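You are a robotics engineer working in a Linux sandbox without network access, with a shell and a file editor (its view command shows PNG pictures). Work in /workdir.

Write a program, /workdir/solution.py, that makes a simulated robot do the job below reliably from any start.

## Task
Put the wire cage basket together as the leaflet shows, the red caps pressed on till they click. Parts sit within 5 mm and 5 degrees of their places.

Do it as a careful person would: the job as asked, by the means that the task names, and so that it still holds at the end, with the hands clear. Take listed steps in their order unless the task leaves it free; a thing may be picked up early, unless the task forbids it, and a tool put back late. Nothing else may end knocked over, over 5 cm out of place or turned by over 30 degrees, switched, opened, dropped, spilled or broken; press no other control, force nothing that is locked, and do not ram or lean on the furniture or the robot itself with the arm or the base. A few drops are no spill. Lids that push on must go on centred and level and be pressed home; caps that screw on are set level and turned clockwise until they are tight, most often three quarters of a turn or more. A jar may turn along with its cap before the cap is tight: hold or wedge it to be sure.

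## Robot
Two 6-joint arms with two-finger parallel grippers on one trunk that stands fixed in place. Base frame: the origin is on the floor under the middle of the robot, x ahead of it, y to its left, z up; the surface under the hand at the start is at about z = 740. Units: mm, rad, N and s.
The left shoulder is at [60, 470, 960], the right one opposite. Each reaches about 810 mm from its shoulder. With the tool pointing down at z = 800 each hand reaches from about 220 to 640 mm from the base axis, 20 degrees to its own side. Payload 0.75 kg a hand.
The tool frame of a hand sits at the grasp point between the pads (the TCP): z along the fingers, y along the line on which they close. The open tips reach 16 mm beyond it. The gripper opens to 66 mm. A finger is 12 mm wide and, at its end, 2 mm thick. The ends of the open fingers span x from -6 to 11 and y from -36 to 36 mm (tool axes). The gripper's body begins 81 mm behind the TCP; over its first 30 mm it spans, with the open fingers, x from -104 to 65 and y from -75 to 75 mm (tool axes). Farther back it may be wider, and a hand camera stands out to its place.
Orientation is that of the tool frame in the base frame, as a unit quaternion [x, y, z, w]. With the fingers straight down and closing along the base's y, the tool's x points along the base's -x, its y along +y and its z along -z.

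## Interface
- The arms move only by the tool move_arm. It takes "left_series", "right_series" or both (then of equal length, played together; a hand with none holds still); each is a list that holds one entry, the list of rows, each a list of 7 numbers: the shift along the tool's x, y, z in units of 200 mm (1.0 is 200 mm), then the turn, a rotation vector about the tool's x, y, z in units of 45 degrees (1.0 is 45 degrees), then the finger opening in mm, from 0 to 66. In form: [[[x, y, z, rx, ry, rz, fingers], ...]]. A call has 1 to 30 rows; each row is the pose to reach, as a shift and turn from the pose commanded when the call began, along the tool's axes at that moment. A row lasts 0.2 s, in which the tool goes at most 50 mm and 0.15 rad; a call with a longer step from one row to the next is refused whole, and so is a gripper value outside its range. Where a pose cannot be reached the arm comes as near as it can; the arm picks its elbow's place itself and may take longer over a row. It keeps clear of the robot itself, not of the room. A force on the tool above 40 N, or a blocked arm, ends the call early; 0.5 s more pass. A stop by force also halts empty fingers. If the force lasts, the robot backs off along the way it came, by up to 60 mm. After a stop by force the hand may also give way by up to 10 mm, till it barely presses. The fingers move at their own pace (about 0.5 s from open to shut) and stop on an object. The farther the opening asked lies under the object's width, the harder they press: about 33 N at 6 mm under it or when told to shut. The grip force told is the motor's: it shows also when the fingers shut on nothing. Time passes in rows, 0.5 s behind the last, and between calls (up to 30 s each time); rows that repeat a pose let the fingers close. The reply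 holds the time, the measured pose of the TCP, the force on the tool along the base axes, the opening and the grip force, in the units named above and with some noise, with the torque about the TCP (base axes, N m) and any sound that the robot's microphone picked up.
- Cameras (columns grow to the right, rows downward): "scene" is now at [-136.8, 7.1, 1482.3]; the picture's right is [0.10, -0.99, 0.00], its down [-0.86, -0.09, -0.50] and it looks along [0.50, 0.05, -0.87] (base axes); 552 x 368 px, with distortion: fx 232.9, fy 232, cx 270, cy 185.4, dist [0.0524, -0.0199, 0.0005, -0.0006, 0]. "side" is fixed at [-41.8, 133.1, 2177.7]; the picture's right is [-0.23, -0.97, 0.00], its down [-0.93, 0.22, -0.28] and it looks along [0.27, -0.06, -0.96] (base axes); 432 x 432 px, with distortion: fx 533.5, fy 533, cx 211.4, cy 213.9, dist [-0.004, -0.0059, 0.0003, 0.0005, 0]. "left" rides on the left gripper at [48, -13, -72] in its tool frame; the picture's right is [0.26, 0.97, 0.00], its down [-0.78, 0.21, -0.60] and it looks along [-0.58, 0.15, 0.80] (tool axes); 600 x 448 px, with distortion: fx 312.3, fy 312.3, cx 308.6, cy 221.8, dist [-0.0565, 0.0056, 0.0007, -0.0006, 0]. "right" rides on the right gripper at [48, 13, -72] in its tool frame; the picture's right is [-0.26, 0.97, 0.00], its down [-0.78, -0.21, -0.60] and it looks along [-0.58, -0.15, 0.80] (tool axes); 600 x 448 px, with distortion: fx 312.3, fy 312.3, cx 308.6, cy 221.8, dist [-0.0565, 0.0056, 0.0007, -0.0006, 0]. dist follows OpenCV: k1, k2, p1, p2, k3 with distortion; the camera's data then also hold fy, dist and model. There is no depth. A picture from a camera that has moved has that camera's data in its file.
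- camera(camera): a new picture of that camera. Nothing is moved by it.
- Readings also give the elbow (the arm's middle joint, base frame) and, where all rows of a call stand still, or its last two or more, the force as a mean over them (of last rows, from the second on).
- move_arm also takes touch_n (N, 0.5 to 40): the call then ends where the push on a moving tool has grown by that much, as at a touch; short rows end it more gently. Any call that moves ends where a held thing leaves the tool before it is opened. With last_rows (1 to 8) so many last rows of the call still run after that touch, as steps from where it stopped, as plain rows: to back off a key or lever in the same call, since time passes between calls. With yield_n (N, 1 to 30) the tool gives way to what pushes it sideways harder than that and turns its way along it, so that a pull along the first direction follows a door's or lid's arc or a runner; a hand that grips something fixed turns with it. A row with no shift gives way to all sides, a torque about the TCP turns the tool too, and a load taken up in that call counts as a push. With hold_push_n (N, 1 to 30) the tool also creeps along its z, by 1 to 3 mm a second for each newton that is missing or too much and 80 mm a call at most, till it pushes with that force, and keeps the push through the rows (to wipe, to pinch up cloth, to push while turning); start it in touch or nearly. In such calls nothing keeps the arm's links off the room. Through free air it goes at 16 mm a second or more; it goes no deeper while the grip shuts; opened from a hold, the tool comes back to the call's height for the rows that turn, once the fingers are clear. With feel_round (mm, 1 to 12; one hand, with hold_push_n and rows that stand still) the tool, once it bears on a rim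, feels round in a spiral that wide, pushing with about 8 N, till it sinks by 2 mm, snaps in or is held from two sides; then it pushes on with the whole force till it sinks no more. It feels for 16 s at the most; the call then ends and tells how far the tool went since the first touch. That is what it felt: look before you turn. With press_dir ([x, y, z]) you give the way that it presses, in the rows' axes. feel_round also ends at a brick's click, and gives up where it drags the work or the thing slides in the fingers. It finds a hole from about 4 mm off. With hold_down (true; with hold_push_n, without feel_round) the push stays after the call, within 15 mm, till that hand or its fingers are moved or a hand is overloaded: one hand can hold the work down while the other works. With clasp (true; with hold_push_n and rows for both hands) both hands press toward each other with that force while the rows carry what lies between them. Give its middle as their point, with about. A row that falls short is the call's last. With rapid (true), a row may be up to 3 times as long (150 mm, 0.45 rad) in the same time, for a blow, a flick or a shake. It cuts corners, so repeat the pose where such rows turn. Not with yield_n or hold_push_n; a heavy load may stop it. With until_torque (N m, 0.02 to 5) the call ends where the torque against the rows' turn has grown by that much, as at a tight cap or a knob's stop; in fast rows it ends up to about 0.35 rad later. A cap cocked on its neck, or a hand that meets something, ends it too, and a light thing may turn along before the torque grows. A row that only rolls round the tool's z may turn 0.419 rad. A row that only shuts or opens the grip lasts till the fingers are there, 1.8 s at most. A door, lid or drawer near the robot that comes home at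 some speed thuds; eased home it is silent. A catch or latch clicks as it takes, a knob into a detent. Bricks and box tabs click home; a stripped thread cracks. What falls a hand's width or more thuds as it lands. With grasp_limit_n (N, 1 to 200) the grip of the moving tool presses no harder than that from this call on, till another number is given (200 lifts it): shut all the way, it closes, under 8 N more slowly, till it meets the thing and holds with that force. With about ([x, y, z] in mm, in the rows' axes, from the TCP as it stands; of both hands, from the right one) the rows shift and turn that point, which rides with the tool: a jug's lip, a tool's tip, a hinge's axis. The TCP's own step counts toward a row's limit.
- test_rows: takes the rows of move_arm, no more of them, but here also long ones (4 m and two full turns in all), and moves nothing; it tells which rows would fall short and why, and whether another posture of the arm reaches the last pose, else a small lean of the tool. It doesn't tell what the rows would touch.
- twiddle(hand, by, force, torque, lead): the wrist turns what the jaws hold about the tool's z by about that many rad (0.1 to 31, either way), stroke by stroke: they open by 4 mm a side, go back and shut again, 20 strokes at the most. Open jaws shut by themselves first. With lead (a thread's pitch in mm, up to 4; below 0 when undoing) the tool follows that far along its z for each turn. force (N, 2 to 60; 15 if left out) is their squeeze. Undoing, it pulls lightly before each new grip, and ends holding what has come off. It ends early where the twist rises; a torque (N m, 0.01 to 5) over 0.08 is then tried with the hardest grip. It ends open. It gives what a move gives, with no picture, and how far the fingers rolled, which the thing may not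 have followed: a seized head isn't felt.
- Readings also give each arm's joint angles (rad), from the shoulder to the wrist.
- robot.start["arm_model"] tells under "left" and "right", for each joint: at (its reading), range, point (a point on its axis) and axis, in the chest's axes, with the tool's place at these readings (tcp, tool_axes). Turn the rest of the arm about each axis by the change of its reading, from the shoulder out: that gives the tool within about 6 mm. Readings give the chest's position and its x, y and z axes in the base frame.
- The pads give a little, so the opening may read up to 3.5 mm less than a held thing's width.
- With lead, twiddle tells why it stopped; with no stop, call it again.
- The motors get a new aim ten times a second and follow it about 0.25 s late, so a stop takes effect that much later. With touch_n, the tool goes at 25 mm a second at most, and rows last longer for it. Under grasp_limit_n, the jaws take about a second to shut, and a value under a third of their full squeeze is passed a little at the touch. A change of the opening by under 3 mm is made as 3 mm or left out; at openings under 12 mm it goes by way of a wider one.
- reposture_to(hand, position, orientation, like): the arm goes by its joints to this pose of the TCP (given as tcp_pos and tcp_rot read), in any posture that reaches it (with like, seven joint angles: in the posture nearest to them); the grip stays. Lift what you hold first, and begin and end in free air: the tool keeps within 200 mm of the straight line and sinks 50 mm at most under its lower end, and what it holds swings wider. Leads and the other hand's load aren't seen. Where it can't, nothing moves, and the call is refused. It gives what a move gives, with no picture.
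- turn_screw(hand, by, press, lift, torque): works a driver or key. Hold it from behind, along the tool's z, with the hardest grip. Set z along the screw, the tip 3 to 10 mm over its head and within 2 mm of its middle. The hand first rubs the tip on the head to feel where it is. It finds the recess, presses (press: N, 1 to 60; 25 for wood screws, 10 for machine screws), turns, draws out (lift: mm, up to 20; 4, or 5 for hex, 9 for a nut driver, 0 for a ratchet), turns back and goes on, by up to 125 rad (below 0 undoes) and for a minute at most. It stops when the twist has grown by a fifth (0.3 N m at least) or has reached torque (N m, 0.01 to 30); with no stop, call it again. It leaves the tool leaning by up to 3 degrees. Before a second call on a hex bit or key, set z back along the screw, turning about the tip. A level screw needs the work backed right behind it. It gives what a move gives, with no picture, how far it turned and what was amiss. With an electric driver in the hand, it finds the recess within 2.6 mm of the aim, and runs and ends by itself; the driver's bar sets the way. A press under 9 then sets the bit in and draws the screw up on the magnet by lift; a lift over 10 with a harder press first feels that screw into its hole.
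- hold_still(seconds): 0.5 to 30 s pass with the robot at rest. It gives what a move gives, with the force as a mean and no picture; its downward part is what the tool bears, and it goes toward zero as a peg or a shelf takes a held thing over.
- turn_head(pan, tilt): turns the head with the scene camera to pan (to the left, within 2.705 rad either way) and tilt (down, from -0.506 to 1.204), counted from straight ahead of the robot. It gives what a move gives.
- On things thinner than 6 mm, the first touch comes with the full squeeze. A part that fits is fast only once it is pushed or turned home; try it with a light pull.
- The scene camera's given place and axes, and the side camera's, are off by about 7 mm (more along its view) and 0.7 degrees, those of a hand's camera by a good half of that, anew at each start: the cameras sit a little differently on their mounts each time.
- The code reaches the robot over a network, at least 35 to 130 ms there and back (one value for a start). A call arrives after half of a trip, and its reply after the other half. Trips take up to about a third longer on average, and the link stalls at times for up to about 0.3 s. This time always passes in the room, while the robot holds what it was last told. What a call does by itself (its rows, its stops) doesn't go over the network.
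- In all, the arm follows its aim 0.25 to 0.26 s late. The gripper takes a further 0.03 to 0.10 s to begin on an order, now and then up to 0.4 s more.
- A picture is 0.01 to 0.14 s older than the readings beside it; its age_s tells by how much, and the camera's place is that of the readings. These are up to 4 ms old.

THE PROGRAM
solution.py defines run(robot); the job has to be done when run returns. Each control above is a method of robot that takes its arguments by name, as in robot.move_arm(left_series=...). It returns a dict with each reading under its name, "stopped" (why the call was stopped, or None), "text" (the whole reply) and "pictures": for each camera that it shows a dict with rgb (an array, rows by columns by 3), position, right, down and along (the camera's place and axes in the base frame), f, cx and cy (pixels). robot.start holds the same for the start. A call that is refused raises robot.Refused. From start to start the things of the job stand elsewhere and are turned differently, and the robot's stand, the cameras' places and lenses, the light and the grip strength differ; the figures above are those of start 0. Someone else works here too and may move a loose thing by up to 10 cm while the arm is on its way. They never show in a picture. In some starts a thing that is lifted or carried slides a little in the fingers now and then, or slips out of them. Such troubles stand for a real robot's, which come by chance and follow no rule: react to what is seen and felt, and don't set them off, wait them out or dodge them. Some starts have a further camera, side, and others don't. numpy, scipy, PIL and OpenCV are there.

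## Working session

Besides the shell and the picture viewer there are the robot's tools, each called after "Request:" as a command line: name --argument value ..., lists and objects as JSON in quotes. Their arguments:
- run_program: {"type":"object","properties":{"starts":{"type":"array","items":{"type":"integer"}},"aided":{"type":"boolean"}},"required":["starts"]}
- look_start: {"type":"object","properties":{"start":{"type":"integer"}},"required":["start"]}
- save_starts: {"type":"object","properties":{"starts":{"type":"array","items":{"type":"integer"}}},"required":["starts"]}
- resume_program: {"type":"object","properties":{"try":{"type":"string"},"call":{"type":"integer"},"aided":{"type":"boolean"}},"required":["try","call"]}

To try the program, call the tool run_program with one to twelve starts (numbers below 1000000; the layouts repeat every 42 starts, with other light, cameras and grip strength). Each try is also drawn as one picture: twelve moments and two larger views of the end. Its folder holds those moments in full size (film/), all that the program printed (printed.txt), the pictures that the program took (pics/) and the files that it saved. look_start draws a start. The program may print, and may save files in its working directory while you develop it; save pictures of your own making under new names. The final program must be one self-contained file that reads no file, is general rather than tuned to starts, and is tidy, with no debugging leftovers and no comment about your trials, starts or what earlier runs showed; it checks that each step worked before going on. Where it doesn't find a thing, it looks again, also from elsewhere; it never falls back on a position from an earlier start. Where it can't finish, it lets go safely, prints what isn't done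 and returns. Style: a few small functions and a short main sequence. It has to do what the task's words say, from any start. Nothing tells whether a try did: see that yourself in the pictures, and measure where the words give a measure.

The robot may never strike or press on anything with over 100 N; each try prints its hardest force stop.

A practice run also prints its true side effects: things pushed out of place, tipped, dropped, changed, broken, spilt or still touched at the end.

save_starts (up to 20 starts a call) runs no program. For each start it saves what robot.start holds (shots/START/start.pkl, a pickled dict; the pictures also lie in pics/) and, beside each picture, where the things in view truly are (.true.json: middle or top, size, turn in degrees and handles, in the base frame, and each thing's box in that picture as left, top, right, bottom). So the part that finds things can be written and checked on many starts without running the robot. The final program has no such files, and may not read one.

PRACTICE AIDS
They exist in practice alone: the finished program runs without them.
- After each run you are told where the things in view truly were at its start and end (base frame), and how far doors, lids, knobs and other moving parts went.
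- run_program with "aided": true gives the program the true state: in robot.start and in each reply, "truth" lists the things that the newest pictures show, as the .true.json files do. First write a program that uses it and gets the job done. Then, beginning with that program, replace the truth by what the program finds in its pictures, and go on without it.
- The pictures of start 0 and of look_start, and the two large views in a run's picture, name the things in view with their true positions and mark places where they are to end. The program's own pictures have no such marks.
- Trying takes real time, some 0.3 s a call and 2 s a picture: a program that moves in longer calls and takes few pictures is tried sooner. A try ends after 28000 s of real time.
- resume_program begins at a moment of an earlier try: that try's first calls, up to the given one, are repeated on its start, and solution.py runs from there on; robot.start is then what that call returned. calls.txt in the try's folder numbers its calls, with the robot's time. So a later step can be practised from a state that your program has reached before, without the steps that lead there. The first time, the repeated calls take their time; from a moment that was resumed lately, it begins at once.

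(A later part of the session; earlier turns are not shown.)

Request:
run_program --starts '[11,101,126,127,128,129,130,131,132,133,134,135]' --aided true

```text
start 11: the program ran to its end; ended at 1227 s after 595 calls; force stops 0; side effects: none; picture: runs/022_start11/film.png
truly, at the start (base frame, mm): basket deck middle [468.0, -23.0, 774.0], turned -90.0 degrees; corner post middle [676.0, -293.0, 825.0], turned -99.0 degrees; corner post middle [665.0, -364.0, 825.0], turned -99.0 degrees; corner post middle [597.0, -280.0, 825.0], turned -99.0 degrees; corner post middle [586.0, -352.0, 825.0], turned -99.0 degrees; long wire panel middle [590.0, 289.0, 813.0], turned -87.0 degrees; long wire panel middle [525.0, 285.0, 813.0], turned -87.0 degrees; short wire panel middle [460.0, 281.0, 813.0], turned -87.0 degrees; short wire panel middle [395.0, 277.0, 813.0], turned -87.0 degrees; low wire divider middle [330.0, 273.0, 800.0], turned -87.0 degrees; post cap middle [326.0, -362.0, 749.0], turned -7.0 degrees; post cap middle [449.0, -228.0, 749.0], turned -161.0 degrees; post cap middle [315.0, -10.0, 749.0], turned 122.0 degrees; post cap middle [434.0, -380.0, 749.0], turned 18.0 degrees; panel rack middle [459.0, 281.0, 765.0], turned -87.0 degrees; post stand middle [631.0, -322.0, 755.0], turned -99.0 degrees
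truly, at the end (base frame, mm): basket deck middle [468.0, -23.0, 774.0], turned -90.0 degrees; corner post middle [380.0, -151.0, 827.0], turned -90.0 degrees; corner post middle [381.0, 105.0, 827.0], turned -90.0 degrees; corner post middle [556.0, -151.0, 827.0], turned -91.0 degrees; corner post middle [556.0, 105.0, 827.0], turned 0.0 degrees; long wire panel middle [380.0, -23.0, 833.0], turned -90.0 degrees; long wire panel middle [556.0, -23.0, 833.0], turned -90.0 degrees; short wire panel middle [469.0, 105.0, 833.0], turned 180.0 degrees; short wire panel middle [467.0, -151.0, 833.0], turned 179.0 degrees; low wire divider middle [468.0, -24.0, 820.0], turned 180.0 degrees; post cap middle [556.0, -151.0, 906.0], turned -146.0 degrees; post cap middle [556.0, 105.0, 906.0], turned 129.0 degrees; post cap middle [381.0, 105.0, 906.0], turned 7.0 degrees; post cap middle [380.0, -151.0, 906.0], turned 151.0 degrees; light switch rocker middle [836.0, 300.0, 1243.0], turned to 7.0 degrees (shut -7.0, open 7.0)
truly, parts that move: light switch rocker turns from -7 (shut) to 7 (open) degrees: 7 at the start, 7 to 7 on the way, 7 at the end

start 101: the program ran to its end; ended at 1323 s after 634 calls; force stops 0; side effects: none; picture: runs/022_start101/film.png
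truly, at the start (base frame, mm): basket deck middle [521.0, 121.0, 774.0], turned -89.0 degrees; corner post middle [688.0, -152.0, 825.0], turned -83.0 degrees; corner post middle [697.0, -224.0, 825.0], turned -83.0 degrees; corner post middle [609.0, -162.0, 825.0], turned -83.0 degrees; corner post middle [618.0, -234.0, 825.0], turned -83.0 degrees; long wire panel middle [645.0, 466.0, 813.0], turned -84.0 degrees; long wire panel middle [581.0, 459.0, 813.0], turned -84.0 degrees; short wire panel middle [516.0, 452.0, 813.0], turned -84.0 degrees; short wire panel middle [452.0, 445.0, 813.0], turned -84.0 degrees; low wire divider middle [387.0, 438.0, 800.0], turned -84.0 degrees; post cap middle [365.0, 146.0, 749.0], turned -28.0 degrees; post cap middle [406.0, -169.0, 749.0], turned 11.0 degrees; post cap middle [366.0, 48.0, 749.0], turned -146.0 degrees; post cap middle [481.0, -174.0, 749.0], turned -38.0 degrees; panel rack middle [515.0, 451.0, 765.0], turned -84.0 degrees; post stand middle [653.0, -193.0, 755.0], turned -83.0 degrees
truly, at the end (base frame, mm): basket deck middle [521.0, 121.0, 774.0], turned -89.0 degrees; corner post middle [436.0, -9.0, 827.0], turned -89.0 degrees; corner post middle [430.0, 247.0, 827.0], turned 1.0 degrees; corner post middle [612.0, -4.0, 827.0], turned -88.0 degrees; corner post middle [606.0, 251.0, 827.0], turned 91.0 degrees; long wire panel middle [609.0, 122.0, 833.0], turned 91.0 degrees; long wire panel middle [433.0, 118.0, 833.0], turned 91.0 degrees; short wire panel middle [518.0, 250.0, 833.0], turned -178.0 degrees; short wire panel middle [524.0, -7.0, 833.0], turned -178.0 degrees; low wire divider middle [519.0, 120.0, 820.0], turned -179.0 degrees; post cap middle [606.0, 251.0,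 906.0], turned -73.0 degrees; post cap middle [612.0, -4.0, 906.0], turned -27.0 degrees; post cap middle [430.0, 247.0, 906.0], turned -12.0 degrees; post cap middle [436.0, -9.0, 906.0], turned -56.0 degrees; light switch rocker middle [886.0, 450.0, 1243.0], turned to 7.0 degrees (shut -7.0, open 7.0)
truly, parts that move: light switch rocker turns from -7 (shut) to 7 (open) degrees: 7 at the start, 7 to 7 on the way, 7 at the end

start 126: the program ran to its end; ended at 1123 s after 571 calls; force stops 0; side effects: none; picture: runs/022_start126/film.png
truly, at the start (base frame, mm): basket deck middle [438.0, 8.0, 774.0], turned -90.0 degrees; corner post middle [518.0, -288.0, 825.0], turned -82.0 degrees; corner post middle [527.0, -359.0, 825.0], turned -82.0 degrees; corner post middle [438.0, -298.0, 825.0], turned -82.0 degrees; corner post middle [448.0, -370.0, 825.0], turned -82.0 degrees; long wire panel middle [561.0, 325.0, 813.0], turned -90.0 degrees; long wire panel middle [496.0, 325.0, 813.0], turned -90.0 degrees; short wire panel middle [431.0, 326.0, 813.0], turned -90.0 degrees; short wire panel middle [366.0, 326.0, 813.0], turned -90.0 degrees; low wire divider middle [301.0, 326.0, 800.0], turned -90.0 degrees; post cap middle [446.0, -193.0, 749.0], turned 41.0 degrees; post cap middle [278.0, -258.0, 749.0], turned 125.0 degrees; post cap middle [277.0, -46.0, 749.0], turned -138.0 degrees; post cap middle [372.0, -446.0, 749.0], turned 6.0 degrees; panel rack middle [430.0, 326.0, 765.0], turned -90.0 degrees; post stand middle [483.0, -329.0, 755.0], turned -82.0 degrees
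truly, at the end (base frame, mm): basket deck middle [438.0, 8.0, 774.0], turned -90.0 degrees; corner post middle [351.0, 137.0, 827.0], turned -91.0 degrees; corner post middle [527.0, 136.0, 827.0], turned -92.0 degrees; corner post middle [349.0, -119.0, 827.0], turned -90.0 degrees; corner post middle [525.0, -121.0, 827.0], turned -91.0 degrees; long wire panel middle [351.0, 8.0, 833.0], turned -90.0 degrees; long wire panel middle [526.0, 6.0, 833.0], turned -90.0 degrees; short wire panel middle [436.0, -120.0, 833.0], turned 180.0 degrees; short wire panel middle [439.0, 137.0, 833.0], turned 180.0 degrees; low wire divider middle [438.0, 7.0, 820.0], turned 180.0 degrees; post cap middle [525.0, -121.0, 906.0], turned -55.0 degrees; post cap middle [349.0, -119.0, 906.0], turned -142.0 degrees; post cap middle [351.0, 137.0, 906.0], turned 61.0 degrees; post cap middle [527.0, 136.0, 906.0], turned -44.0 degrees; light switch rocker middle [786.0, 300.0, 1243.0], turned to 7.0 degrees (shut -7.0, open 7.0)
truly, parts that move: light switch rocker turns from -7 (shut) to 7 (open) degrees: 7 at the start, 7 to 7 on the way, 7 at the end

start 127: the program ran to its end; ended at 1124 s after 556 calls; force stops 0; side effects: none; picture: runs/022_start127/film.png
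truly, at the start (base frame, mm): basket deck middle [456.0, 74.0, 774.0], turned -88.0 degrees; corner post middle [530.0, -159.0, 825.0], turned -95.0 degrees; corner post middle [524.0, -231.0, 825.0], turned -95.0 degrees; corner post middle [450.0, -152.0, 825.0], turned -95.0 degrees; corner post middle [444.0, -224.0, 825.0], turned -95.0 degrees; long wire panel middle [537.0, 411.0, 813.0], turned -94.0 degrees; long wire panel middle [472.0, 416.0, 813.0], turned -94.0 degrees; short wire panel middle [408.0, 421.0, 813.0], turned -94.0 degrees; short wire panel middle [343.0, 426.0, 813.0], turned -94.0 degrees; low wire divider middle [278.0, 431.0, 800.0], turned -94.0 degrees; post cap middle [378.0, -290.0, 749.0], turned 89.0 degrees; post cap middle [457.0, -313.0, 749.0], turned 33.0 degrees; post cap middle [625.0, -218.0, 749.0], turned -134.0 degrees; post cap middle [285.0, -40.0, 749.0], turned 16.0 degrees; post stand middle [487.0, -192.0, 755.0], turned -95.0 degrees; panel rack middle [407.0, 421.0, 765.0], turned -94.0 degrees
truly, at the end (base frame, mm): basket deck middle [456.0, 74.0, 774.0], turned -88.0 degrees; corner post middle [363.0, 199.0, 827.0], turned -88.0 degrees; corner post middle [548.0, -51.0, 827.0], turned -178.0 degrees; corner post middle [371.0, -57.0, 827.0], turned -88.0 degrees; corner post middle [540.0, 204.0, 827.0], turned -88.0 degrees; long wire panel middle [367.0, 70.0, 833.0], turned -88.0 degrees; long wire panel middle [544.0, 77.0, 833.0], turned -89.0 degrees; short wire panel middle [458.0, -54.0, 833.0], turned -178.0 degrees; short wire panel middle [452.0, 201.0, 833.0], turned -178.0 degrees; low wire divider middle [456.0, 74.0, 820.0], turned -179.0 degrees; post cap middle [548.0, -51.0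, 906.0], turned -133.0 degrees; post cap middle [363.0, 199.0, 906.0], turned -16.0 degrees; post cap middle [371.0, -57.0, 906.0], turned -76.0 degrees; post cap middle [540.0, 204.0, 906.0], turned 22.0 degrees; light switch rocker middle [786.0, 400.0, 1243.0], turned to 7.0 degrees (shut -7.0, open 7.0)
truly, parts that move: light switch rocker turns from -7 (shut) to 7 (open) degrees: 7 at the start, 7 to 7 on the way, 7 at the end

start 128: the program ran to its end; ended at 82 s after 40 calls; force stops 0; side effects: none; picture: runs/022_start128/film.png
truly, at the start (base frame, mm): basket deck middle [508.0, -69.0, 774.0], turned 167.0 degrees; corner post middle [561.0, -254.0, 825.0], turned -85.0 degrees; corner post middle [568.0, -326.0, 825.0], turned -85.0 degrees; corner post middle [482.0, -261.0, 825.0], turned -85.0 degrees; corner post middle [488.0, -333.0, 825.0], turned -85.0 degrees; long wire panel middle [648.0, 296.0, 813.0], turned -96.0 degrees; long wire panel middle [583.0, 303.0, 813.0], turned -96.0 degrees; short wire panel middle [519.0, 310.0, 813.0], turned -96.0 degrees; short wire panel middle [454.0, 317.0, 813.0], turned -96.0 degrees; low wire divider middle [389.0, 324.0, 800.0], turned -96.0 degrees; post cap middle [382.0, -341.0, 749.0], turned -62.0 degrees; post cap middle [650.0, -321.0, 749.0], turned -173.0 degrees; post cap middle [496.0, -439.0, 749.0], turned -154.0 degrees; post cap middle [746.0, -360.0, 749.0], turned 66.0 degrees; panel rack middle [518.0, 310.0, 765.0], turned -96.0 degrees
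truly, at the end (base frame, mm): basket deck middle [479.0, 4.0, 774.0], turned 166.0 degrees; corner post middle [561.0, -254.0, 825.0], turned -85.0 degrees; corner post middle [568.0, -326.0, 825.0], turned -85.0 degrees; corner post middle [482.0, -261.0, 825.0], turned -85.0 degrees; corner post middle [488.0, -333.0, 825.0], turned -85.0 degrees; long wire panel middle [648.0, 296.0, 813.0], turned -96.0 degrees; long wire panel middle [583.0, 303.0, 813.0], turned -96.0 degrees; short wire panel middle [519.0, 310.0, 813.0], turned -96.0 degrees; short wire panel middle [454.0, 317.0, 813.0], turned -96.0 degrees; low wire divider middle [389.0, 324.0, 800.0], turned -96.0 degrees; post cap middle [382.0, -341.0, 749.0], turned -62.0 degrees; post cap middle [650.0, -321.0, 749.0], turned -173.0 degrees; post cap middle [496.0, -439.0, 749.0], turned -154.0 degrees; post cap middle [746.0, -360.0, 749.0], turned 66.0 degrees
truly, parts that move: light switch rocker turns from -7 (shut) to 7 (open) degrees: 7 at the start, 7 to 7 on the way, 7 at the end
Stopped, since the deck is not where it should be. Not in place: 4 x post, 1 x divider, 2 x short panel, 2 x long panel, 4 x cap

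start 129: the program ran to its end; ended at 1125 s after 550 calls; force stops 0; side effects: none; picture: runs/022_start129/film.png
truly, at the start (base frame, mm): basket deck middle [430.0, -25.0, 774.0], turned -90.0 degrees; corner post middle [547.0, -293.0, 825.0], turned -89.0 degrees; corner post middle [548.0, -365.0, 825.0], turned -89.0 degrees; corner post middle [467.0, -294.0, 825.0], turned -89.0 degrees; corner post middle [468.0, -366.0, 825.0], turned -89.0 degrees; long wire panel middle [538.0, 271.0, 813.0], turned -99.0 degrees; long wire panel middle [474.0, 281.0, 813.0], turned -99.0 degrees; short wire panel middle [409.0, 291.0, 813.0], turned -99.0 degrees; short wire panel middle [345.0, 300.0, 813.0], turned -99.0 degrees; low wire divider middle [280.0, 310.0, 800.0], turned -99.0 degrees; post cap middle [274.0, -155.0, 749.0], turned 79.0 degrees; post cap middle [362.0, -236.0, 749.0], turned -63.0 degrees; post cap middle [332.0, -327.0, 749.0], turned 2.0 degrees; post cap middle [506.0, -222.0, 749.0], turned 16.0 degrees; panel rack middle [408.0, 291.0, 765.0], turned -99.0 degrees; leaflet middle [690.0, 10.0, 873.0], turned -89.0 degrees
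truly, at the end (base frame, mm): basket deck middle [430.0, -25.0, 774.0], turned -90.0 degrees; corner post middle [342.0, 103.0, 827.0], turned -89.0 degrees; corner post middle [518.0, 103.0, 827.0], turned -91.0 degrees; corner post middle [342.0, -153.0, 827.0], turned -90.0 degrees; corner post middle [518.0, -153.0, 827.0], turned -90.0 degrees; long wire panel middle [343.0, -26.0, 833.0], turned -90.0 degrees; long wire panel middle [517.0, -26.0, 833.0], turned -90.0 degrees; short wire panel middle [430.0, -153.0, 833.0], turned -180.0 degrees; short wire panel middle [429.0, 103.0, 833.0], turned 180.0 degrees; low wire divider middle [429.0, -27.0, 820.0], turned -180.0 degrees; post cap middle [518.0, -153.0, 906.0], turned 74.0 degrees; post cap middle [518.0, 103.0, 906.0], turned -126.0 degrees; post cap middle [342.0, 103.0, 906.0], turned -81.0 degrees; post cap middle [342.0, -153.0, 906.0], turned -145.0 degrees; light switch rocker middle [785.0, 300.0, 1243.0], turned to 7.0 degrees (shut -7.0, open 7.0)
truly, parts that move: light switch rocker turns from -7 (shut) to 7 (open) degrees: 7 at the start, 7 to 7 on the way, 7 at the end

start 130: the program ran to its end; ended at 1112 s after 550 calls; force stops 0; side effects: none; picture: runs/022_start130/film.png
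truly, at the start (base frame, mm): basket deck middle [430.0, -25.0, 774.0], turned -90.0 degrees; corner post middle [434.0, -274.0, 825.0], turned -60.0 degrees; corner post middle [470.0, -336.0, 825.0], turned -60.0 degrees; corner post middle [365.0, -313.0, 825.0], turned -60.0 degrees; corner post middle [400.0, -376.0, 825.0], turned -60.0 degrees; long wire panel middle [533.0, 311.0, 813.0], turned -84.0 degrees; long wire panel middle [469.0, 304.0, 813.0], turned -84.0 degrees; short wire panel middle [404.0, 297.0, 813.0], turned -84.0 degrees; short wire panel middle [339.0, 290.0, 813.0], turned -84.0 degrees; low wire divider middle [275.0, 282.0, 800.0], turned -84.0 degrees; post cap middle [289.0, -236.0, 749.0], turned 172.0 degrees; post cap middle [267.0, -158.0, 749.0], turned 146.0 degrees; post cap middle [734.0, -317.0, 749.0], turned -139.0 degrees; post cap middle [547.0, -250.0, 749.0], turned 92.0 degrees; panel rack middle [403.0, 297.0, 765.0], turned -84.0 degrees; post stand middle [417.0, -325.0, 755.0], turned -60.0 degrees
truly, at the end (base frame, mm): basket deck middle [430.0, -25.0, 774.0], turned -90.0 degrees; corner post middle [342.0, 103.0, 827.0], turned -90.0 degrees; corner post middle [518.0, -153.0, 827.0], turned 180.0 degrees; corner post middle [342.0, -153.0, 827.0], turned -90.0 degrees; corner post middle [518.0, 103.0, 827.0], turned 0.0 degrees; long wire panel middle [342.0, -26.0, 833.0], turned -90.0 degrees; long wire panel middle [518.0, -25.0, 833.0], turned -90.0 degrees; short wire panel middle [429.0, -153.0, 833.0], turned -180.0 degrees; short wire panel middle [430.0, 102.0, 833.0], turned 180.0 degrees; low wire divider middle [430.0, -24.0, 820.0], turned -180.0 degrees; post cap middle [518.0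, -153.0, 906.0], turned 23.0 degrees; post cap middle [342.0, -153.0, 906.0], turned 140.0 degrees; post cap middle [342.0, 103.0, 906.0], turned -165.0 degrees; post cap middle [518.0, 103.0, 906.0], turned 30.0 degrees; light switch rocker middle [786.0, 300.0, 1243.0], turned to 7.0 degrees (shut -7.0, open 7.0)
truly, parts that move: light switch rocker turns from -7 (shut) to 7 (open) degrees: 7 at the start, 7 to 7 on the way, 7 at the end

start 131: the program ran to its end; ended at 1078 s after 535 calls; force stops 0; side effects: none; picture: runs/022_start131/film.png
truly, at the start (base frame, mm): basket deck middle [459.0, 65.0, 774.0], turned 101.0 degrees; corner post middle [530.0, -149.0, 825.0], turned -88.0 degrees; corner post middle [532.0, -221.0, 825.0], turned -88.0 degrees; corner post middle [450.0, -151.0, 825.0], turned -88.0 degrees; corner post middle [452.0, -223.0, 825.0], turned -88.0 degrees; long wire panel middle [595.0, 415.0, 813.0], turned -91.0 degrees; long wire panel middle [530.0, 416.0, 813.0], turned -91.0 degrees; short wire panel middle [465.0, 417.0, 813.0], turned -91.0 degrees; short wire panel middle [400.0, 418.0, 813.0], turned -91.0 degrees; low wire divider middle [335.0, 418.0, 800.0], turned -91.0 degrees; post cap middle [341.0, -321.0, 749.0], turned 59.0 degrees; post cap middle [340.0, -172.0, 749.0], turned 126.0 degrees; post cap middle [414.0, -299.0, 749.0], turned 135.0 degrees; post cap middle [543.0, -291.0, 749.0], turned 148.0 degrees; panel rack middle [464.0, 417.0, 765.0], turned -91.0 degrees; post stand middle [491.0, -186.0, 755.0], turned -88.0 degrees
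truly, at the end (base frame, mm): basket deck middle [459.0, 65.0, 774.0], turned 101.0 degrees; corner post middle [348.0, 174.0, 827.0], turned -79.0 degrees; corner post middle [569.0, -44.0, 827.0], turned -171.0 degrees; corner post middle [521.0, 207.0, 827.0], turned 11.0 degrees; corner post middle [397.0, -77.0, 827.0], turned -79.0 degrees; long wire panel middle [373.0, 48.0, 833.0], turned -79.0 degrees; long wire panel middle [546.0, 81.0, 833.0], turned -79.0 degrees; short wire panel middle [435.0, 191.0, 833.0], turned -169.0 degrees; short wire panel middle [482.0, -61.0, 833.0], turned -169.0 degrees; low wire divider middle [456.0, 65.0, 820.0], turned -169.0 degrees; post cap middle [397.0, -77.0, 906.0], turned 179.0 degrees; post cap middle [521.0, 207.0, 906.0], turned -160.0 degrees; post cap middle [569.0, -44.0, 906.0], turned 117.0 degrees; post cap middle [348.0, 174.0, 906.0], turned 148.0 degrees; light switch rocker middle [836.0, 400.0, 1243.0], turned to 7.0 degrees (shut -7.0, open 7.0)
truly, parts that move: light switch rocker turns from -7 (shut) to 7 (open) degrees: 7 at the start, 7 to 7 on the way, 7 at the end

start 132: the program ran to its end; ended at 1152 s after 576 calls; force stops 0; side effects: none; picture: runs/022_start132/film.png
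truly, at the start (base frame, mm): basket deck middle [452.0, 75.0, 774.0], turned 18.0 degrees; corner post middle [586.0, -172.0, 825.0], turned -93.0 degrees; corner post middle [582.0, -244.0, 825.0], turned -93.0 degrees; corner post middle [506.0, -168.0, 825.0], turned -93.0 degrees; corner post middle [502.0, -240.0, 825.0], turned -93.0 degrees; long wire panel middle [596.0, 411.0, 813.0], turned -87.0 degrees; long wire panel middle [531.0, 407.0, 813.0], turned -87.0 degrees; short wire panel middle [466.0, 404.0, 813.0], turned -87.0 degrees; short wire panel middle [401.0, 400.0, 813.0], turned -87.0 degrees; low wire divider middle [336.0, 396.0, 800.0], turned -87.0 degrees; post cap middle [404.0, -305.0, 749.0], turned -51.0 degrees; post cap middle [660.0, -251.0, 749.0], turned 126.0 degrees; post cap middle [304.0, -347.0, 749.0], turned -146.0 degrees; post cap middle [601.0, -106.0, 749.0], turned -91.0 degrees; panel rack middle [465.0, 403.0, 765.0], turned -87.0 degrees; post stand middle [544.0, -206.0, 755.0], turned -93.0 degrees
truly, at the end (base frame, mm): basket deck middle [452.0, 75.0, 774.0], turned 18.0 degrees; corner post middle [303.0, 120.0, 827.0], turned -162.0 degrees; corner post middle [601.0, 31.0, 827.0], turned -162.0 degrees; corner post middle [357.0, -48.0, 827.0], turned -72.0 degrees; corner post middle [547.0, 198.0, 827.0], turned -72.0 degrees; long wire panel middle [425.0, 158.0, 833.0], turned 18.0 degrees; long wire panel middle [478.0, -9.0, 833.0], turned -163.0 degrees; short wire panel middle [575.0, 114.0, 833.0], turned -72.0 degrees; short wire panel middle [329.0, 36.0, 833.0], turned -72.0 degrees; low wire divider middle [453.0, 77.0, 820.0], turned 108.0 degrees; post cap middle [547.0, 198.0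, 906.0], turned 130.0 degrees; post cap middle [601.0, 31.0, 906.0], turned 96.0 degrees; post cap middle [303.0, 120.0, 906.0], turned 77.0 degrees; post cap middle [357.0, -48.0, 906.0], turned -137.0 degrees; light switch rocker middle [835.0, 400.0, 1243.0], turned to 7.0 degrees (shut -7.0, open 7.0)
truly, parts that move: light switch rocker turns from -7 (shut) to 7 (open) degrees: 7 at the start, 7 to 7 on the way, 7 at the end

start 133: the program ran to its end; ended at 1120 s after 562 calls; force stops 0; side effects: none; picture: runs/022_start133/film.png
truly, at the start (base frame, mm): basket deck middle [473.0, 75.0, 774.0], turned -90.0 degrees; corner post middle [591.0, -152.0, 825.0], turned -88.0 degrees; corner post middle [593.0, -224.0, 825.0], turned -88.0 degrees; corner post middle [511.0, -154.0, 825.0], turned -88.0 degrees; corner post middle [513.0, -226.0, 825.0], turned -88.0 degrees; long wire panel middle [582.0, 378.0, 813.0], turned -94.0 degrees; long wire panel middle [517.0, 383.0, 813.0], turned -94.0 degrees; short wire panel middle [452.0, 388.0, 813.0], turned -94.0 degrees; short wire panel middle [387.0, 392.0, 813.0], turned -94.0 degrees; low wire divider middle [322.0, 397.0, 800.0], turned -94.0 degrees; post cap middle [359.0, -143.0, 749.0], turned -150.0 degrees; post cap middle [662.0, -308.0, 749.0], turned 10.0 degrees; post cap middle [568.0, -303.0, 749.0], turned -67.0 degrees; post cap middle [319.0, -22.0, 749.0], turned 40.0 degrees; panel rack middle [451.0, 388.0, 765.0], turned -94.0 degrees; post stand middle [552.0, -189.0, 755.0], turned -88.0 degrees
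truly, at the end (base frame, mm): basket deck middle [473.0, 75.0, 774.0], turned -90.0 degrees; corner post middle [384.0, 202.0, 827.0], turned -90.0 degrees; corner post middle [561.0, -53.0, 827.0], turned -179.0 degrees; corner post middle [385.0, -54.0, 827.0], turned -90.0 degrees; corner post middle [560.0, 203.0, 827.0], turned -89.0 degrees; long wire panel middle [385.0, 73.0, 833.0], turned 91.0 degrees; long wire panel middle [561.0, 74.0, 833.0], turned -90.0 degrees; short wire panel middle [472.0, 203.0, 833.0], turned -180.0 degrees; short wire panel middle [473.0, -54.0, 833.0], turned -180.0 degrees; low wire divider middle [473.0, 76.0, 820.0], turned -180.0 degrees; post cap middle [384.0, 202.0, 906.0], turned 179.0 degrees; post cap middle [385.0, -54.0, 906.0], turned 97.0 degrees; post cap middle [561.0, -53.0, 906.0], turned -39.0 degrees; post cap middle [560.0, 203.0, 906.0], turned -77.0 degrees; light switch rocker middle [836.0, 400.0, 1243.0], turned to 7.0 degrees (shut -7.0, open 7.0)
truly, parts that move: light switch rocker turns from -7 (shut) to 7 (open) degrees: 7 at the start, 7 to 7 on the way, 7 at the end

start 134: the program ran to its end; ended at 1118 s after 573 calls; force stops 0; side effects: none; picture: runs/022_start134/film.png
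truly, at the start (base frame, mm): basket deck middle [538.0, -18.0, 774.0], turned -87.0 degrees; corner post middle [721.0, -288.0, 825.0], turned -95.0 degrees; corner post middle [714.0, -360.0, 825.0], turned -95.0 degrees; corner post middle [641.0, -281.0, 825.0], turned -95.0 degrees; corner post middle [634.0, -353.0, 825.0], turned -95.0 degrees; long wire panel middle [612.0, 328.0, 813.0], turned -90.0 degrees; long wire panel middle [547.0, 328.0, 813.0], turned -90.0 degrees; short wire panel middle [482.0, 328.0, 813.0], turned -90.0 degrees; short wire panel middle [417.0, 327.0, 813.0], turned -90.0 degrees; low wire divider middle [352.0, 327.0, 800.0], turned -90.0 degrees; post cap middle [544.0, -215.0, 749.0], turned -67.0 degrees; post cap middle [376.0, -135.0, 749.0], turned -110.0 degrees; post cap middle [493.0, -385.0, 749.0], turned 125.0 degrees; post cap middle [542.0, -458.0, 749.0], turned -36.0 degrees; panel rack middle [482.0, 328.0, 765.0], turned -90.0 degrees
truly, at the end (base frame, mm): basket deck middle [538.0, -18.0, 774.0], turned -87.0 degrees; corner post middle [457.0, -151.0, 827.0], turned 3.0 degrees; corner post middle [443.0, 105.0, 827.0], turned 3.0 degrees; corner post middle [619.0, 115.0, 827.0], turned 93.0 degrees; corner post middle [633.0, -141.0, 827.0], turned -177.0 degrees; long wire panel middle [450.0, -23.0, 833.0], turned -87.0 degrees; long wire panel middle [626.0, -14.0, 833.0], turned -87.0 degrees; short wire panel middle [530.0, 109.0, 833.0], turned -177.0 degrees; short wire panel middle [545.0, -146.0, 833.0], turned -177.0 degrees; low wire divider middle [539.0, -20.0, 820.0], turned -177.0 degrees; post cap middle [633.0, -141.0, 906.0], turned -166.0 degrees; post cap middle [619.0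, 115.0, 906.0], turned -143.0 degrees; post cap middle [443.0, 105.0, 906.0], turned -170.0 degrees; post cap middle [457.0, -151.0, 906.0], turned 99.0 degrees
truly, parts that move: light switch rocker turns from -7 (shut) to 7 (open) degrees: 7 at the start, 7 to 7 on the way, 7 at the end; door lever turns from 0 (shut) to 40 (open) degrees: -0 at the start, -0 to -0 on the way, -0 at the end

start 135: the program ran to its end; ended at 1107 s after 543 calls; force stops 0; side effects: none; picture: runs/022_start135/film.png
truly, at the start (base frame, mm): basket deck middle [442.0, -68.0, 774.0], turned -94.0 degrees; corner post middle [481.0, -319.0, 825.0], turned -74.0 degrees; corner post middle [501.0, -388.0, 825.0], turned -74.0 degrees; corner post middle [404.0, -342.0, 825.0], turned -74.0 degrees; corner post middle [425.0, -411.0, 825.0], turned -74.0 degrees; long wire panel middle [543.0, 249.0, 813.0], turned -91.0 degrees; long wire panel middle [478.0, 250.0, 813.0], turned -91.0 degrees; short wire panel middle [413.0, 252.0, 813.0], turned -91.0 degrees; short wire panel middle [348.0, 253.0, 813.0], turned -91.0 degrees; low wire divider middle [283.0, 254.0, 800.0], turned -91.0 degrees; post cap middle [270.0, -106.0, 749.0], turned -40.0 degrees; post cap middle [271.0, -331.0, 749.0], turned -19.0 degrees; post cap middle [671.0, -391.0, 749.0], turned -10.0 degrees; post cap middle [437.0, -488.0, 749.0], turned 42.0 degrees; panel rack middle [412.0, 252.0, 765.0], turned -91.0 degrees; post stand middle [453.0, -365.0, 755.0], turned -74.0 degrees
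truly, at the end (base frame, mm): basket deck middle [442.0, -68.0, 774.0], turned -94.0 degrees; corner post middle [364.0, 65.0, 827.0], turned -94.0 degrees; corner post middle [539.0, 53.0, 827.0], turned -94.0 degrees; corner post middle [345.0, -190.0, 827.0], turned -94.0 degrees; corner post middle [522.0, -202.0, 827.0], turned 176.0 degrees; long wire panel middle [355.0, -64.0, 833.0], turned -94.0 degrees; long wire panel middle [531.0, -76.0, 833.0], turned -94.0 degrees; short wire panel middle [452.0, 59.0, 833.0], turned 176.0 degrees; short wire panel middle [433.0, -197.0, 833.0], turned 176.0 degrees; low wire divider middle [442.0, -70.0, 820.0], turned 176.0 degrees; post cap middle [345.0, -190.0, 906.0], turned -87.0 degrees; post cap middle [522.0, -202.0, 906.0], turned 73.0 degrees; post cap middle [539.0, 53.0, 906.0], turned -18.0 degrees; post cap middle [364.0, 65.0, 906.0], turned 53.0 degrees; light switch rocker middle [785.0, 250.0, 1243.0], turned to 7.0 degrees (shut -7.0, open 7.0)
truly, parts that move: light switch rocker turns from -7 (shut) to 7 (open) degrees: 7 at the start, 7 to 7 on the way, 7 at the end
```

```bash
cd /workdir/dev; tail -12 ../runs/022_start128/log.txt | cut -c1-200; python3 s2.py 022 | cut -c1-700
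```

```text
[23 30s]   look right m6 de0:362/93(d3) ra1:66/86(d4) le2:97/90(d3) sh5:39/89(d4) lo6:65/95(d3) lo7:36/96(d4)
[25 35s] chose 1 for post stand
[25 35s]   look right m6 de0:116/68 st2:78/68(d11) le3:106/93 lo8:24/79 po9:147/81(d12) po10:168/85(d13) po11:76/86(d10) po12:149/86(d10)
[27 40s]   look right m5 de0:337/89 ra1:55/87 st2:37/82 le3:59/91 po9:89/69 po10:72/76 po11:86/74 po12:67/74
[30 50s]   look left m2 de0:313/87 st2:38/89 le3:32/93 po9:21/66 po11:57/57 po12:81/84
[32 55s]   look left m16 de0:279/86 ra1:65/80 st2:61/72 le3:100/90 sh5:50/80 sh6:75/79 lo7:90/81 lo8:58/83 po10:75/74 po11:14/48 po12:61/70
[34 63s]   look left m11 de0:60/70 ra1:115/76 le3:69/69 di4:25/73 sh5:71/83 sh6:74/83 lo7:126/77 lo8:98/77 po10:14/80 po11:17/46 po12:24/81
[36 68s]   look left m16 de0:78/58 ra1:65/88 le3:51/87 di4:108/85 sh5:164/77 sh6:116/68 lo7:128/78 lo8:144/68
[39 76s]   look right m7 de0:265/9 ra1:66/77 st2:17/65 le3:39/96
[39 76s]   look right m2 ra0:67/77 st1:17/65 le2:38/96
[39 76s] TROUBLE GAVE UP the deck is not where it should be
[40 82s] END wall 117.84 cpu 9.06
start101  p~66. pH. p. pH. d. s. s. l(356c7lo)[356 long panel has slid in the fingers][364 hunt [39.8 39.1] [26, 46, 46]][364 FOUND long panel [-0.3 -0.   1. ] est-true [-2.2  5.8 -3.8] yaw -80.0 tilt 17][369 hunt [42.5 41.6] [28, 40, 44, 49, 49]][369 FOUND long panel [-0.3 -0.   1. ] est-true [-4.   6.7 -1.9] yaw -79.0 tilt 18][372 long panel has slid in the fingers][380 hunt [40.3 39.1] [27, 46, 47]][380 FOUND long panel [-0.2 -0.1  1. ] est-true [-2.8  4.  -0.5] yaw -80.0 tilt 13][385 hunt [41.2 40. ] [25, 42, 46, 46, 44]][385 FOUND long panel [-0.2 -0.1  1. ] est-true [-3.9  3.3 -1.2] yaw -80.0 tilt 13]HH. l. c. c. c. c(614c1ca)~621. DONE END 634 1323s cpu250
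start11  pH. p. p. p(165c9po)(168c4po)(170c2po)(174c9po)(176c4po)(181c2po)[182 post did not go in]. d. s. sH. l. l. c. cR(482c2ca) c. c. c~579. DONE END 595 1226s cpu241
start126  pH. p. p. p. d. s. sH. l. l(366c1pa). c. cR c. c. c. DONE END 571 1123s cpu226
start127  p. pH. p. p. d. sH. s. l. l. c. c. c(509c2ca)~513. c. DONE END 556 1124s cpu236
start128 [39 TROUBLE GAVE UP the deck is not where it should be] END 40 82s cpu9
start129  pH. p. p. p. d. s. sH. l. l. c. c~470. c. c. DONE END 550 1125s cpu231
start130  p. pH. p. p. d. sH. s. l. l(360c1pa). c. c~465. c. c. DONE END 550 1112s cpu242
start131  p. p. p. p. d. sH. s. l. l(359c1pa). c. c. c. c. DONE END 535 1078s cpu222
start132  p. pH. p. p. d. s. s. l. l(365c1pa)(367c1pa). cR c. c. c. c. DONE END 576 1152s cpu242
start133  p. pH. p. p. d. sH. s. l. l(373c1pa). c. c(455c1ca)[455 cap is not where it should be] c. c~520. c. DONE END 562 1120s cpu245
start134  p. pH. p. p. d. sH. s. l. l. c. c~472. c~515. c(549c4ca)(552c2ca)~560. DONE END 573 1118s cpu214
start135  p. p. p. p. d. s. sH. l. l. c(418c6ca)~426. c. c. c. DONE END 543 1107s cpu228
```

```bash
cd /workdir/dev; cat lg.sh; bash lg.sh 022_start11 148 200 190
```

```text
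#!/bin/bash
# lg.sh run a b
awk -F'[][ ]' -v a=$2 -v b=$3 '$2>=a && $2<=b' /workdir/runs/$1/log.txt | cut -c1-${4:-170}
[149 296s]   look left m4 de0:155/62 ra1:44/64 le3:87/88 di4:37/88 sh5:140/68 sh6:90/73 lo7:53/74 lo8:21/85 po9:181/86 po10:112/78
[149 296s] placed [0.2 0.5 0.6 0.  0.  0. ] est-true [-5.3  0.2  1.3] yaw -90.0 tilt 0
[151 306s] plan post 0.06 right at -0,75 lean 30 roll 0 tilt 30 False
[153 310s]   look right m2 st2:55/97 le3:19/97 po11:324/85
[155 312s]   look right m1 st2:57/97 po11:279/82
[157 316s] gripped 27.40 est-true [-7.9 -0.2  0.4] yaw -99.0 tilt 0
[162 323s]   look right m1 st2:45/98 po11:382/86
[165 332s] chose 9 for post
[165 332s]   look left m24 de0:163/95 po11:139/78(d21) po12:101/84
[166 332s]   look right m12 de0:212/93 st2:29/96 le3:19/99 po11:297/59 po12:13/83
[168 336s] chose 4 for post
[168 336s]   look left m23 de0:161/96 po11:143/81(d20) po12:99/84
[168 336s] hover [ 5.3  0.9 40.2  0.1 -4.9  2.8] est-true [-5.   0.3 -4.4] yaw -91.0 tilt 0
[170 340s] chose 2 for post
[170 340s]   look left m1 de0:159/96 po11:81/81 po12:99/83
[170 340s] hover [-4.9  0.9 32.1 -0.2  4.4 -3.6] est-true [-6.4  0.6  0.5] yaw -94.0 tilt 4
[174 346s] chose 9 for post
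[174 346s]   look left m30 de0:146/95 po11:129/70(d22) po12:99/83
[174 346s] hover [ 7.6  0.  15.4  0.5 -5.   3.3] est-true [ -5.6   1.4 -11.2] yaw -90.0 tilt 0
[176 349s] chose 4 for post
[176 349s]   look left m28 de0:154/96 po11:143/73(d20) po12:99/84
[176 349s] hover [ 9.  -0.5 30.1  0.4 -6.3  3.3] est-true [-5.1  0.  -8.7] yaw -94.0 tilt 5
[177 353s]   lower [-0.5  0.  25.   0.   0.1 -0. ] [-1.9  7.2  9.9 12.7  0.8 -6.3]
[178 354s]   lower [ 0.8 -1.2 21.7 -0.2 -0.1 -0.1] [ 0.4  3.9  3.8  8.8  3.2 -1.9]
[179 356s]   lower [ 0.1  0.7 16.4  0.3  0.2 -0.2] [ 0.1  6.1  2.9 10.5  4.5 -2.8]
[180 357s]   lower [ 1.6 -1.7 13.8 -0.2  0.1  0.2] [ 0.6  4.9  4.1  4.5 -1.8  0.5]
[181 357s] chose 2 for post
[181 357s]   look left m2 de0:157/96 po11:109/79 po12:97/82
[181 357s] entered [-12.1  -0.6  25.2  -0.9  11.8  -6.7] est-true [-6.1  1.2  1.2] yaw -97.0 tilt 11
[182 361s] TROUBLE the post did not go in
[184 366s]   look head m2 de0:63/81 ra1:35/91 le3:61/90 di4:15/92 sh5:15/91 sh6:17/83 lo7:16/68 lo8:15/78 po9:17/67 po10:15/59
[187 375s]   look left m3 de0:149/98 st2:21/94 po11:104/79 po12:133/84
[188 375s]   look right m3 de0:219/93 st2:28/96 le3:19/99 po11:385/75 po12:13/77
[190 379s]   look left m1 de0:139/98 st2:21/93 po11:101/77 po12:131/84
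[190 379s] hover [-0.5  1.1 34.5  0.5  0.2 -0.1] est-true [-6.1  0.5  0.2] yaw -90.0 tilt 0
[192 382s]   look left m1 de0:131/97 st2:21/92 po11:100/76 po12:131/82
[192 382s] hover [ 0.  -0.4 28.7  0.2  0.5 -0.3] est-true [-6.9  0.4  0.4] yaw -90.0 tilt 0
[193 385s]   lower [-0.4 -0.  23.6  0.   0.1 -0. ] [ 1.4  5.6 -0.1  8.5  7.  -3.4]
[194 386s]   lower [-0.4  1.  17.9  0.3  0.3 -0. ] [ 1.4  6.2  7.3 11.6  6.8 -5. ]
[195 388s]   lower [ 0.1  0.1 14.   0.3  0.4  0.2] [  1.7   3.4   6.7  12.1   6.7 -10.4]
[196 388s]   look left m2 de0:138/98 st2:21/93 po11:94/79 po12:130/83
[196 388s] entered [ 0.4  0.1 14.2  0.3  0.3  0.3] est-true [-6.3  0.5  0.9] yaw -89.0 tilt 0
[197 391s]   lower [ 0.3 -0.2  7.5  0.3  0.5  0.2] [ -0.2   4.3   6.5  10.    5.5 -10.1]
[198 392s]   lower [ 0.6 -0.1  0.5 -0.1 -0.1 -0.1] [ 1.3  5.   0.1  7.2  5.3 -2.6]
[199 392s]   look left m2 de0:136/98 st2:21/92 po11:93/79 po12:133/82
[199 392s] entered [ 0.   0.5  0.7  0.3  0.3 -0.5] est-true [-6.8  1.2  0.3] yaw -90.0 tilt 0
[200 396s]   press 3 est-true [-6.6  1.2  1. ] yaw -90.0 tilt 0
```

```bash
cd /workdir/dev; bash lg.sh 021_start38 150 200 190
```

```text
[150 301s] plan post 0.03 right at -0,75 lean 20 roll 0 tilt 20 False
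[150 301s] tight route right [6.5 0. ] 93
[152 306s]   look right m5 de0:141/94 st2:116/77 le3:67/91 po10:66/85 po11:152/72 po12:275/86
[154 308s]   look right m3 de0:111/96 st2:125/78 le3:30/96 po11:144/81 po12:295/82
[157 313s] gripped 27.30 est-true [ 1.5 -3.7 -0.4] yaw -85.0 tilt 0
[162 319s]   look right m4 de0:119/92 st2:85/68 le3:20/97 po10:77/86 po11:50/77 po12:362/92
[165 327s]   look left m10 de0:232/99 st2:43/97 po10:114/89 po11:64/80 po12:110/78
[166 327s]   look right m11 de0:193/98 st2:60/84 po10:22/47 po12:285/84
[168 331s] chose 2 for post
[168 331s]   look left m2 de0:235/99 st2:42/98 po10:112/87 po11:61/79 po12:135/76(d3)
[168 331s] hover [-4.7  1.3 33.8  0.4  2.6 -0.1] est-true [ 1.6 -2.9  0.3] yaw -88.0 tilt 1
[171 336s] chose 5 for post
[171 336s]   look left m4 de0:227/99 st2:42/98 po10:112/87 po11:61/78 po12:134/73(d4)
[171 336s] hover [-2.6  1.3 26.3  0.6  2.2 -0.4] est-true [ 0.9 -3.3 -0.1] yaw -88.0 tilt 2
[173 339s]   look left m3 de0:232/98 st2:42/99 po10:111/88 po11:59/81 po12:110/74
[173 339s] hover [-0.9 -0.6 28.7 -0.2 -0.1 -0.2] est-true [ 0.5 -3.7 -0.7] yaw -88.0 tilt 5
[174 342s]   lower [-0.8  0.6 22.2  0.2  0.1  0.1] [-3.9  6.3  8.9  7.3  4.9 -5.8]
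[175 344s]   lower [ 0.6 -0.7 21.2 -0.1 -0.1  0.4] [ -4.5  -3.3   7.5  10.5   7.2 -16.6]
[176 345s]   lower [ 0.9 -2.1 21.  -0.4 -0.1  0. ] [-3.3 -7.6  5.7  2.8  8.9 -7.8]
[177 346s]   lower [ 1.5 -3.2 21.  -0.2 -0.3  0.1] [ -4.8 -11.9   5.6   4.5   2.2 -13.5]
[177 346s] wiggle [ 1.5 -3.2 21.  -0.2 -0.3  0.1] est-true [ 1.1 -3.5 -0.4] yaw -87.0 tilt 4
[182 358s]   lower [-1.  -1.8 20.8 -0.1  0.4  0.3] [ -4.2  -4.2   5.2   4.9  11.  -12.6]
[183 359s]   lower [ 0.8 -3.5 20.9 -0.3 -0.1 -0.2] [-5.6 -8.9  6.7 -3.3  4.7 -4.7]
[184 360s]   lower [ 1.3 -3.8 20.9 -0.2  0.   0.2] [ -7.5 -11.2   3.   -2.9   1.1  -8.4]
[185 360s] chose 1 for post
[185 360s]   look left m3 de0:228/97 st2:42/99 po10:111/88 po11:61/79 po12:106/83(d4)
[185 360s] entered [ 3.2 -0.4 21.6  2.5 -1.5 -0.1] est-true [ 0.9 -3.4  0.1] yaw -87.0 tilt 4
[186 365s] TROUBLE the post did not go in
[188 370s]   look head m1 de0:83/78 ra1:35/97 le3:52/90 di4:13/93 sh5:14/88 sh6:12/93 lo7:15/68 lo8:14/77 po9:14/54
[191 379s]   look left m3 de0:234/98 st2:43/99 po10:110/95 po11:67/82 po12:137/74
[192 379s]   look right m17 de0:228/97 st2:72/90 po9:18/93 po12:235/78(d3)
[194 383s]   look left m2 de0:227/99 st2:43/99 po10:111/95 po11:67/80 po12:136/77
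[194 383s] hover [-0.5  0.8 35.4  0.1  0.1 -0.2] est-true [ 1.4 -4.1 -0. ] yaw -87.0 tilt 0
[197 387s]   look left m1 de0:220/99 st2:43/98 po10:108/94 po11:67/83 po12:135/73
[197 387s] hover [ 0.7 -0.3 26.9  0.2  0.1 -0.2] est-true [ 0.7 -3.8  0.5] yaw -87.0 tilt 1
[198 390s]   lower [-0.3 -0.4 20.9  0.4  0.7  0.3] [ 1.4  9.6  7.9  3.2  4.3 -1.8]
[199 392s]   lower [ 1.  -2.8 19.5 -0.3  0.1  0.3] [ -1.1   8.5  -8.1   5.8  12.1 -14.7]
[200 393s]   lower [-0.4 -2.3 17.3  0.   0.2 -0. ] [-5.3  2.   3.5 -2.1  3.4 -9.4]
```

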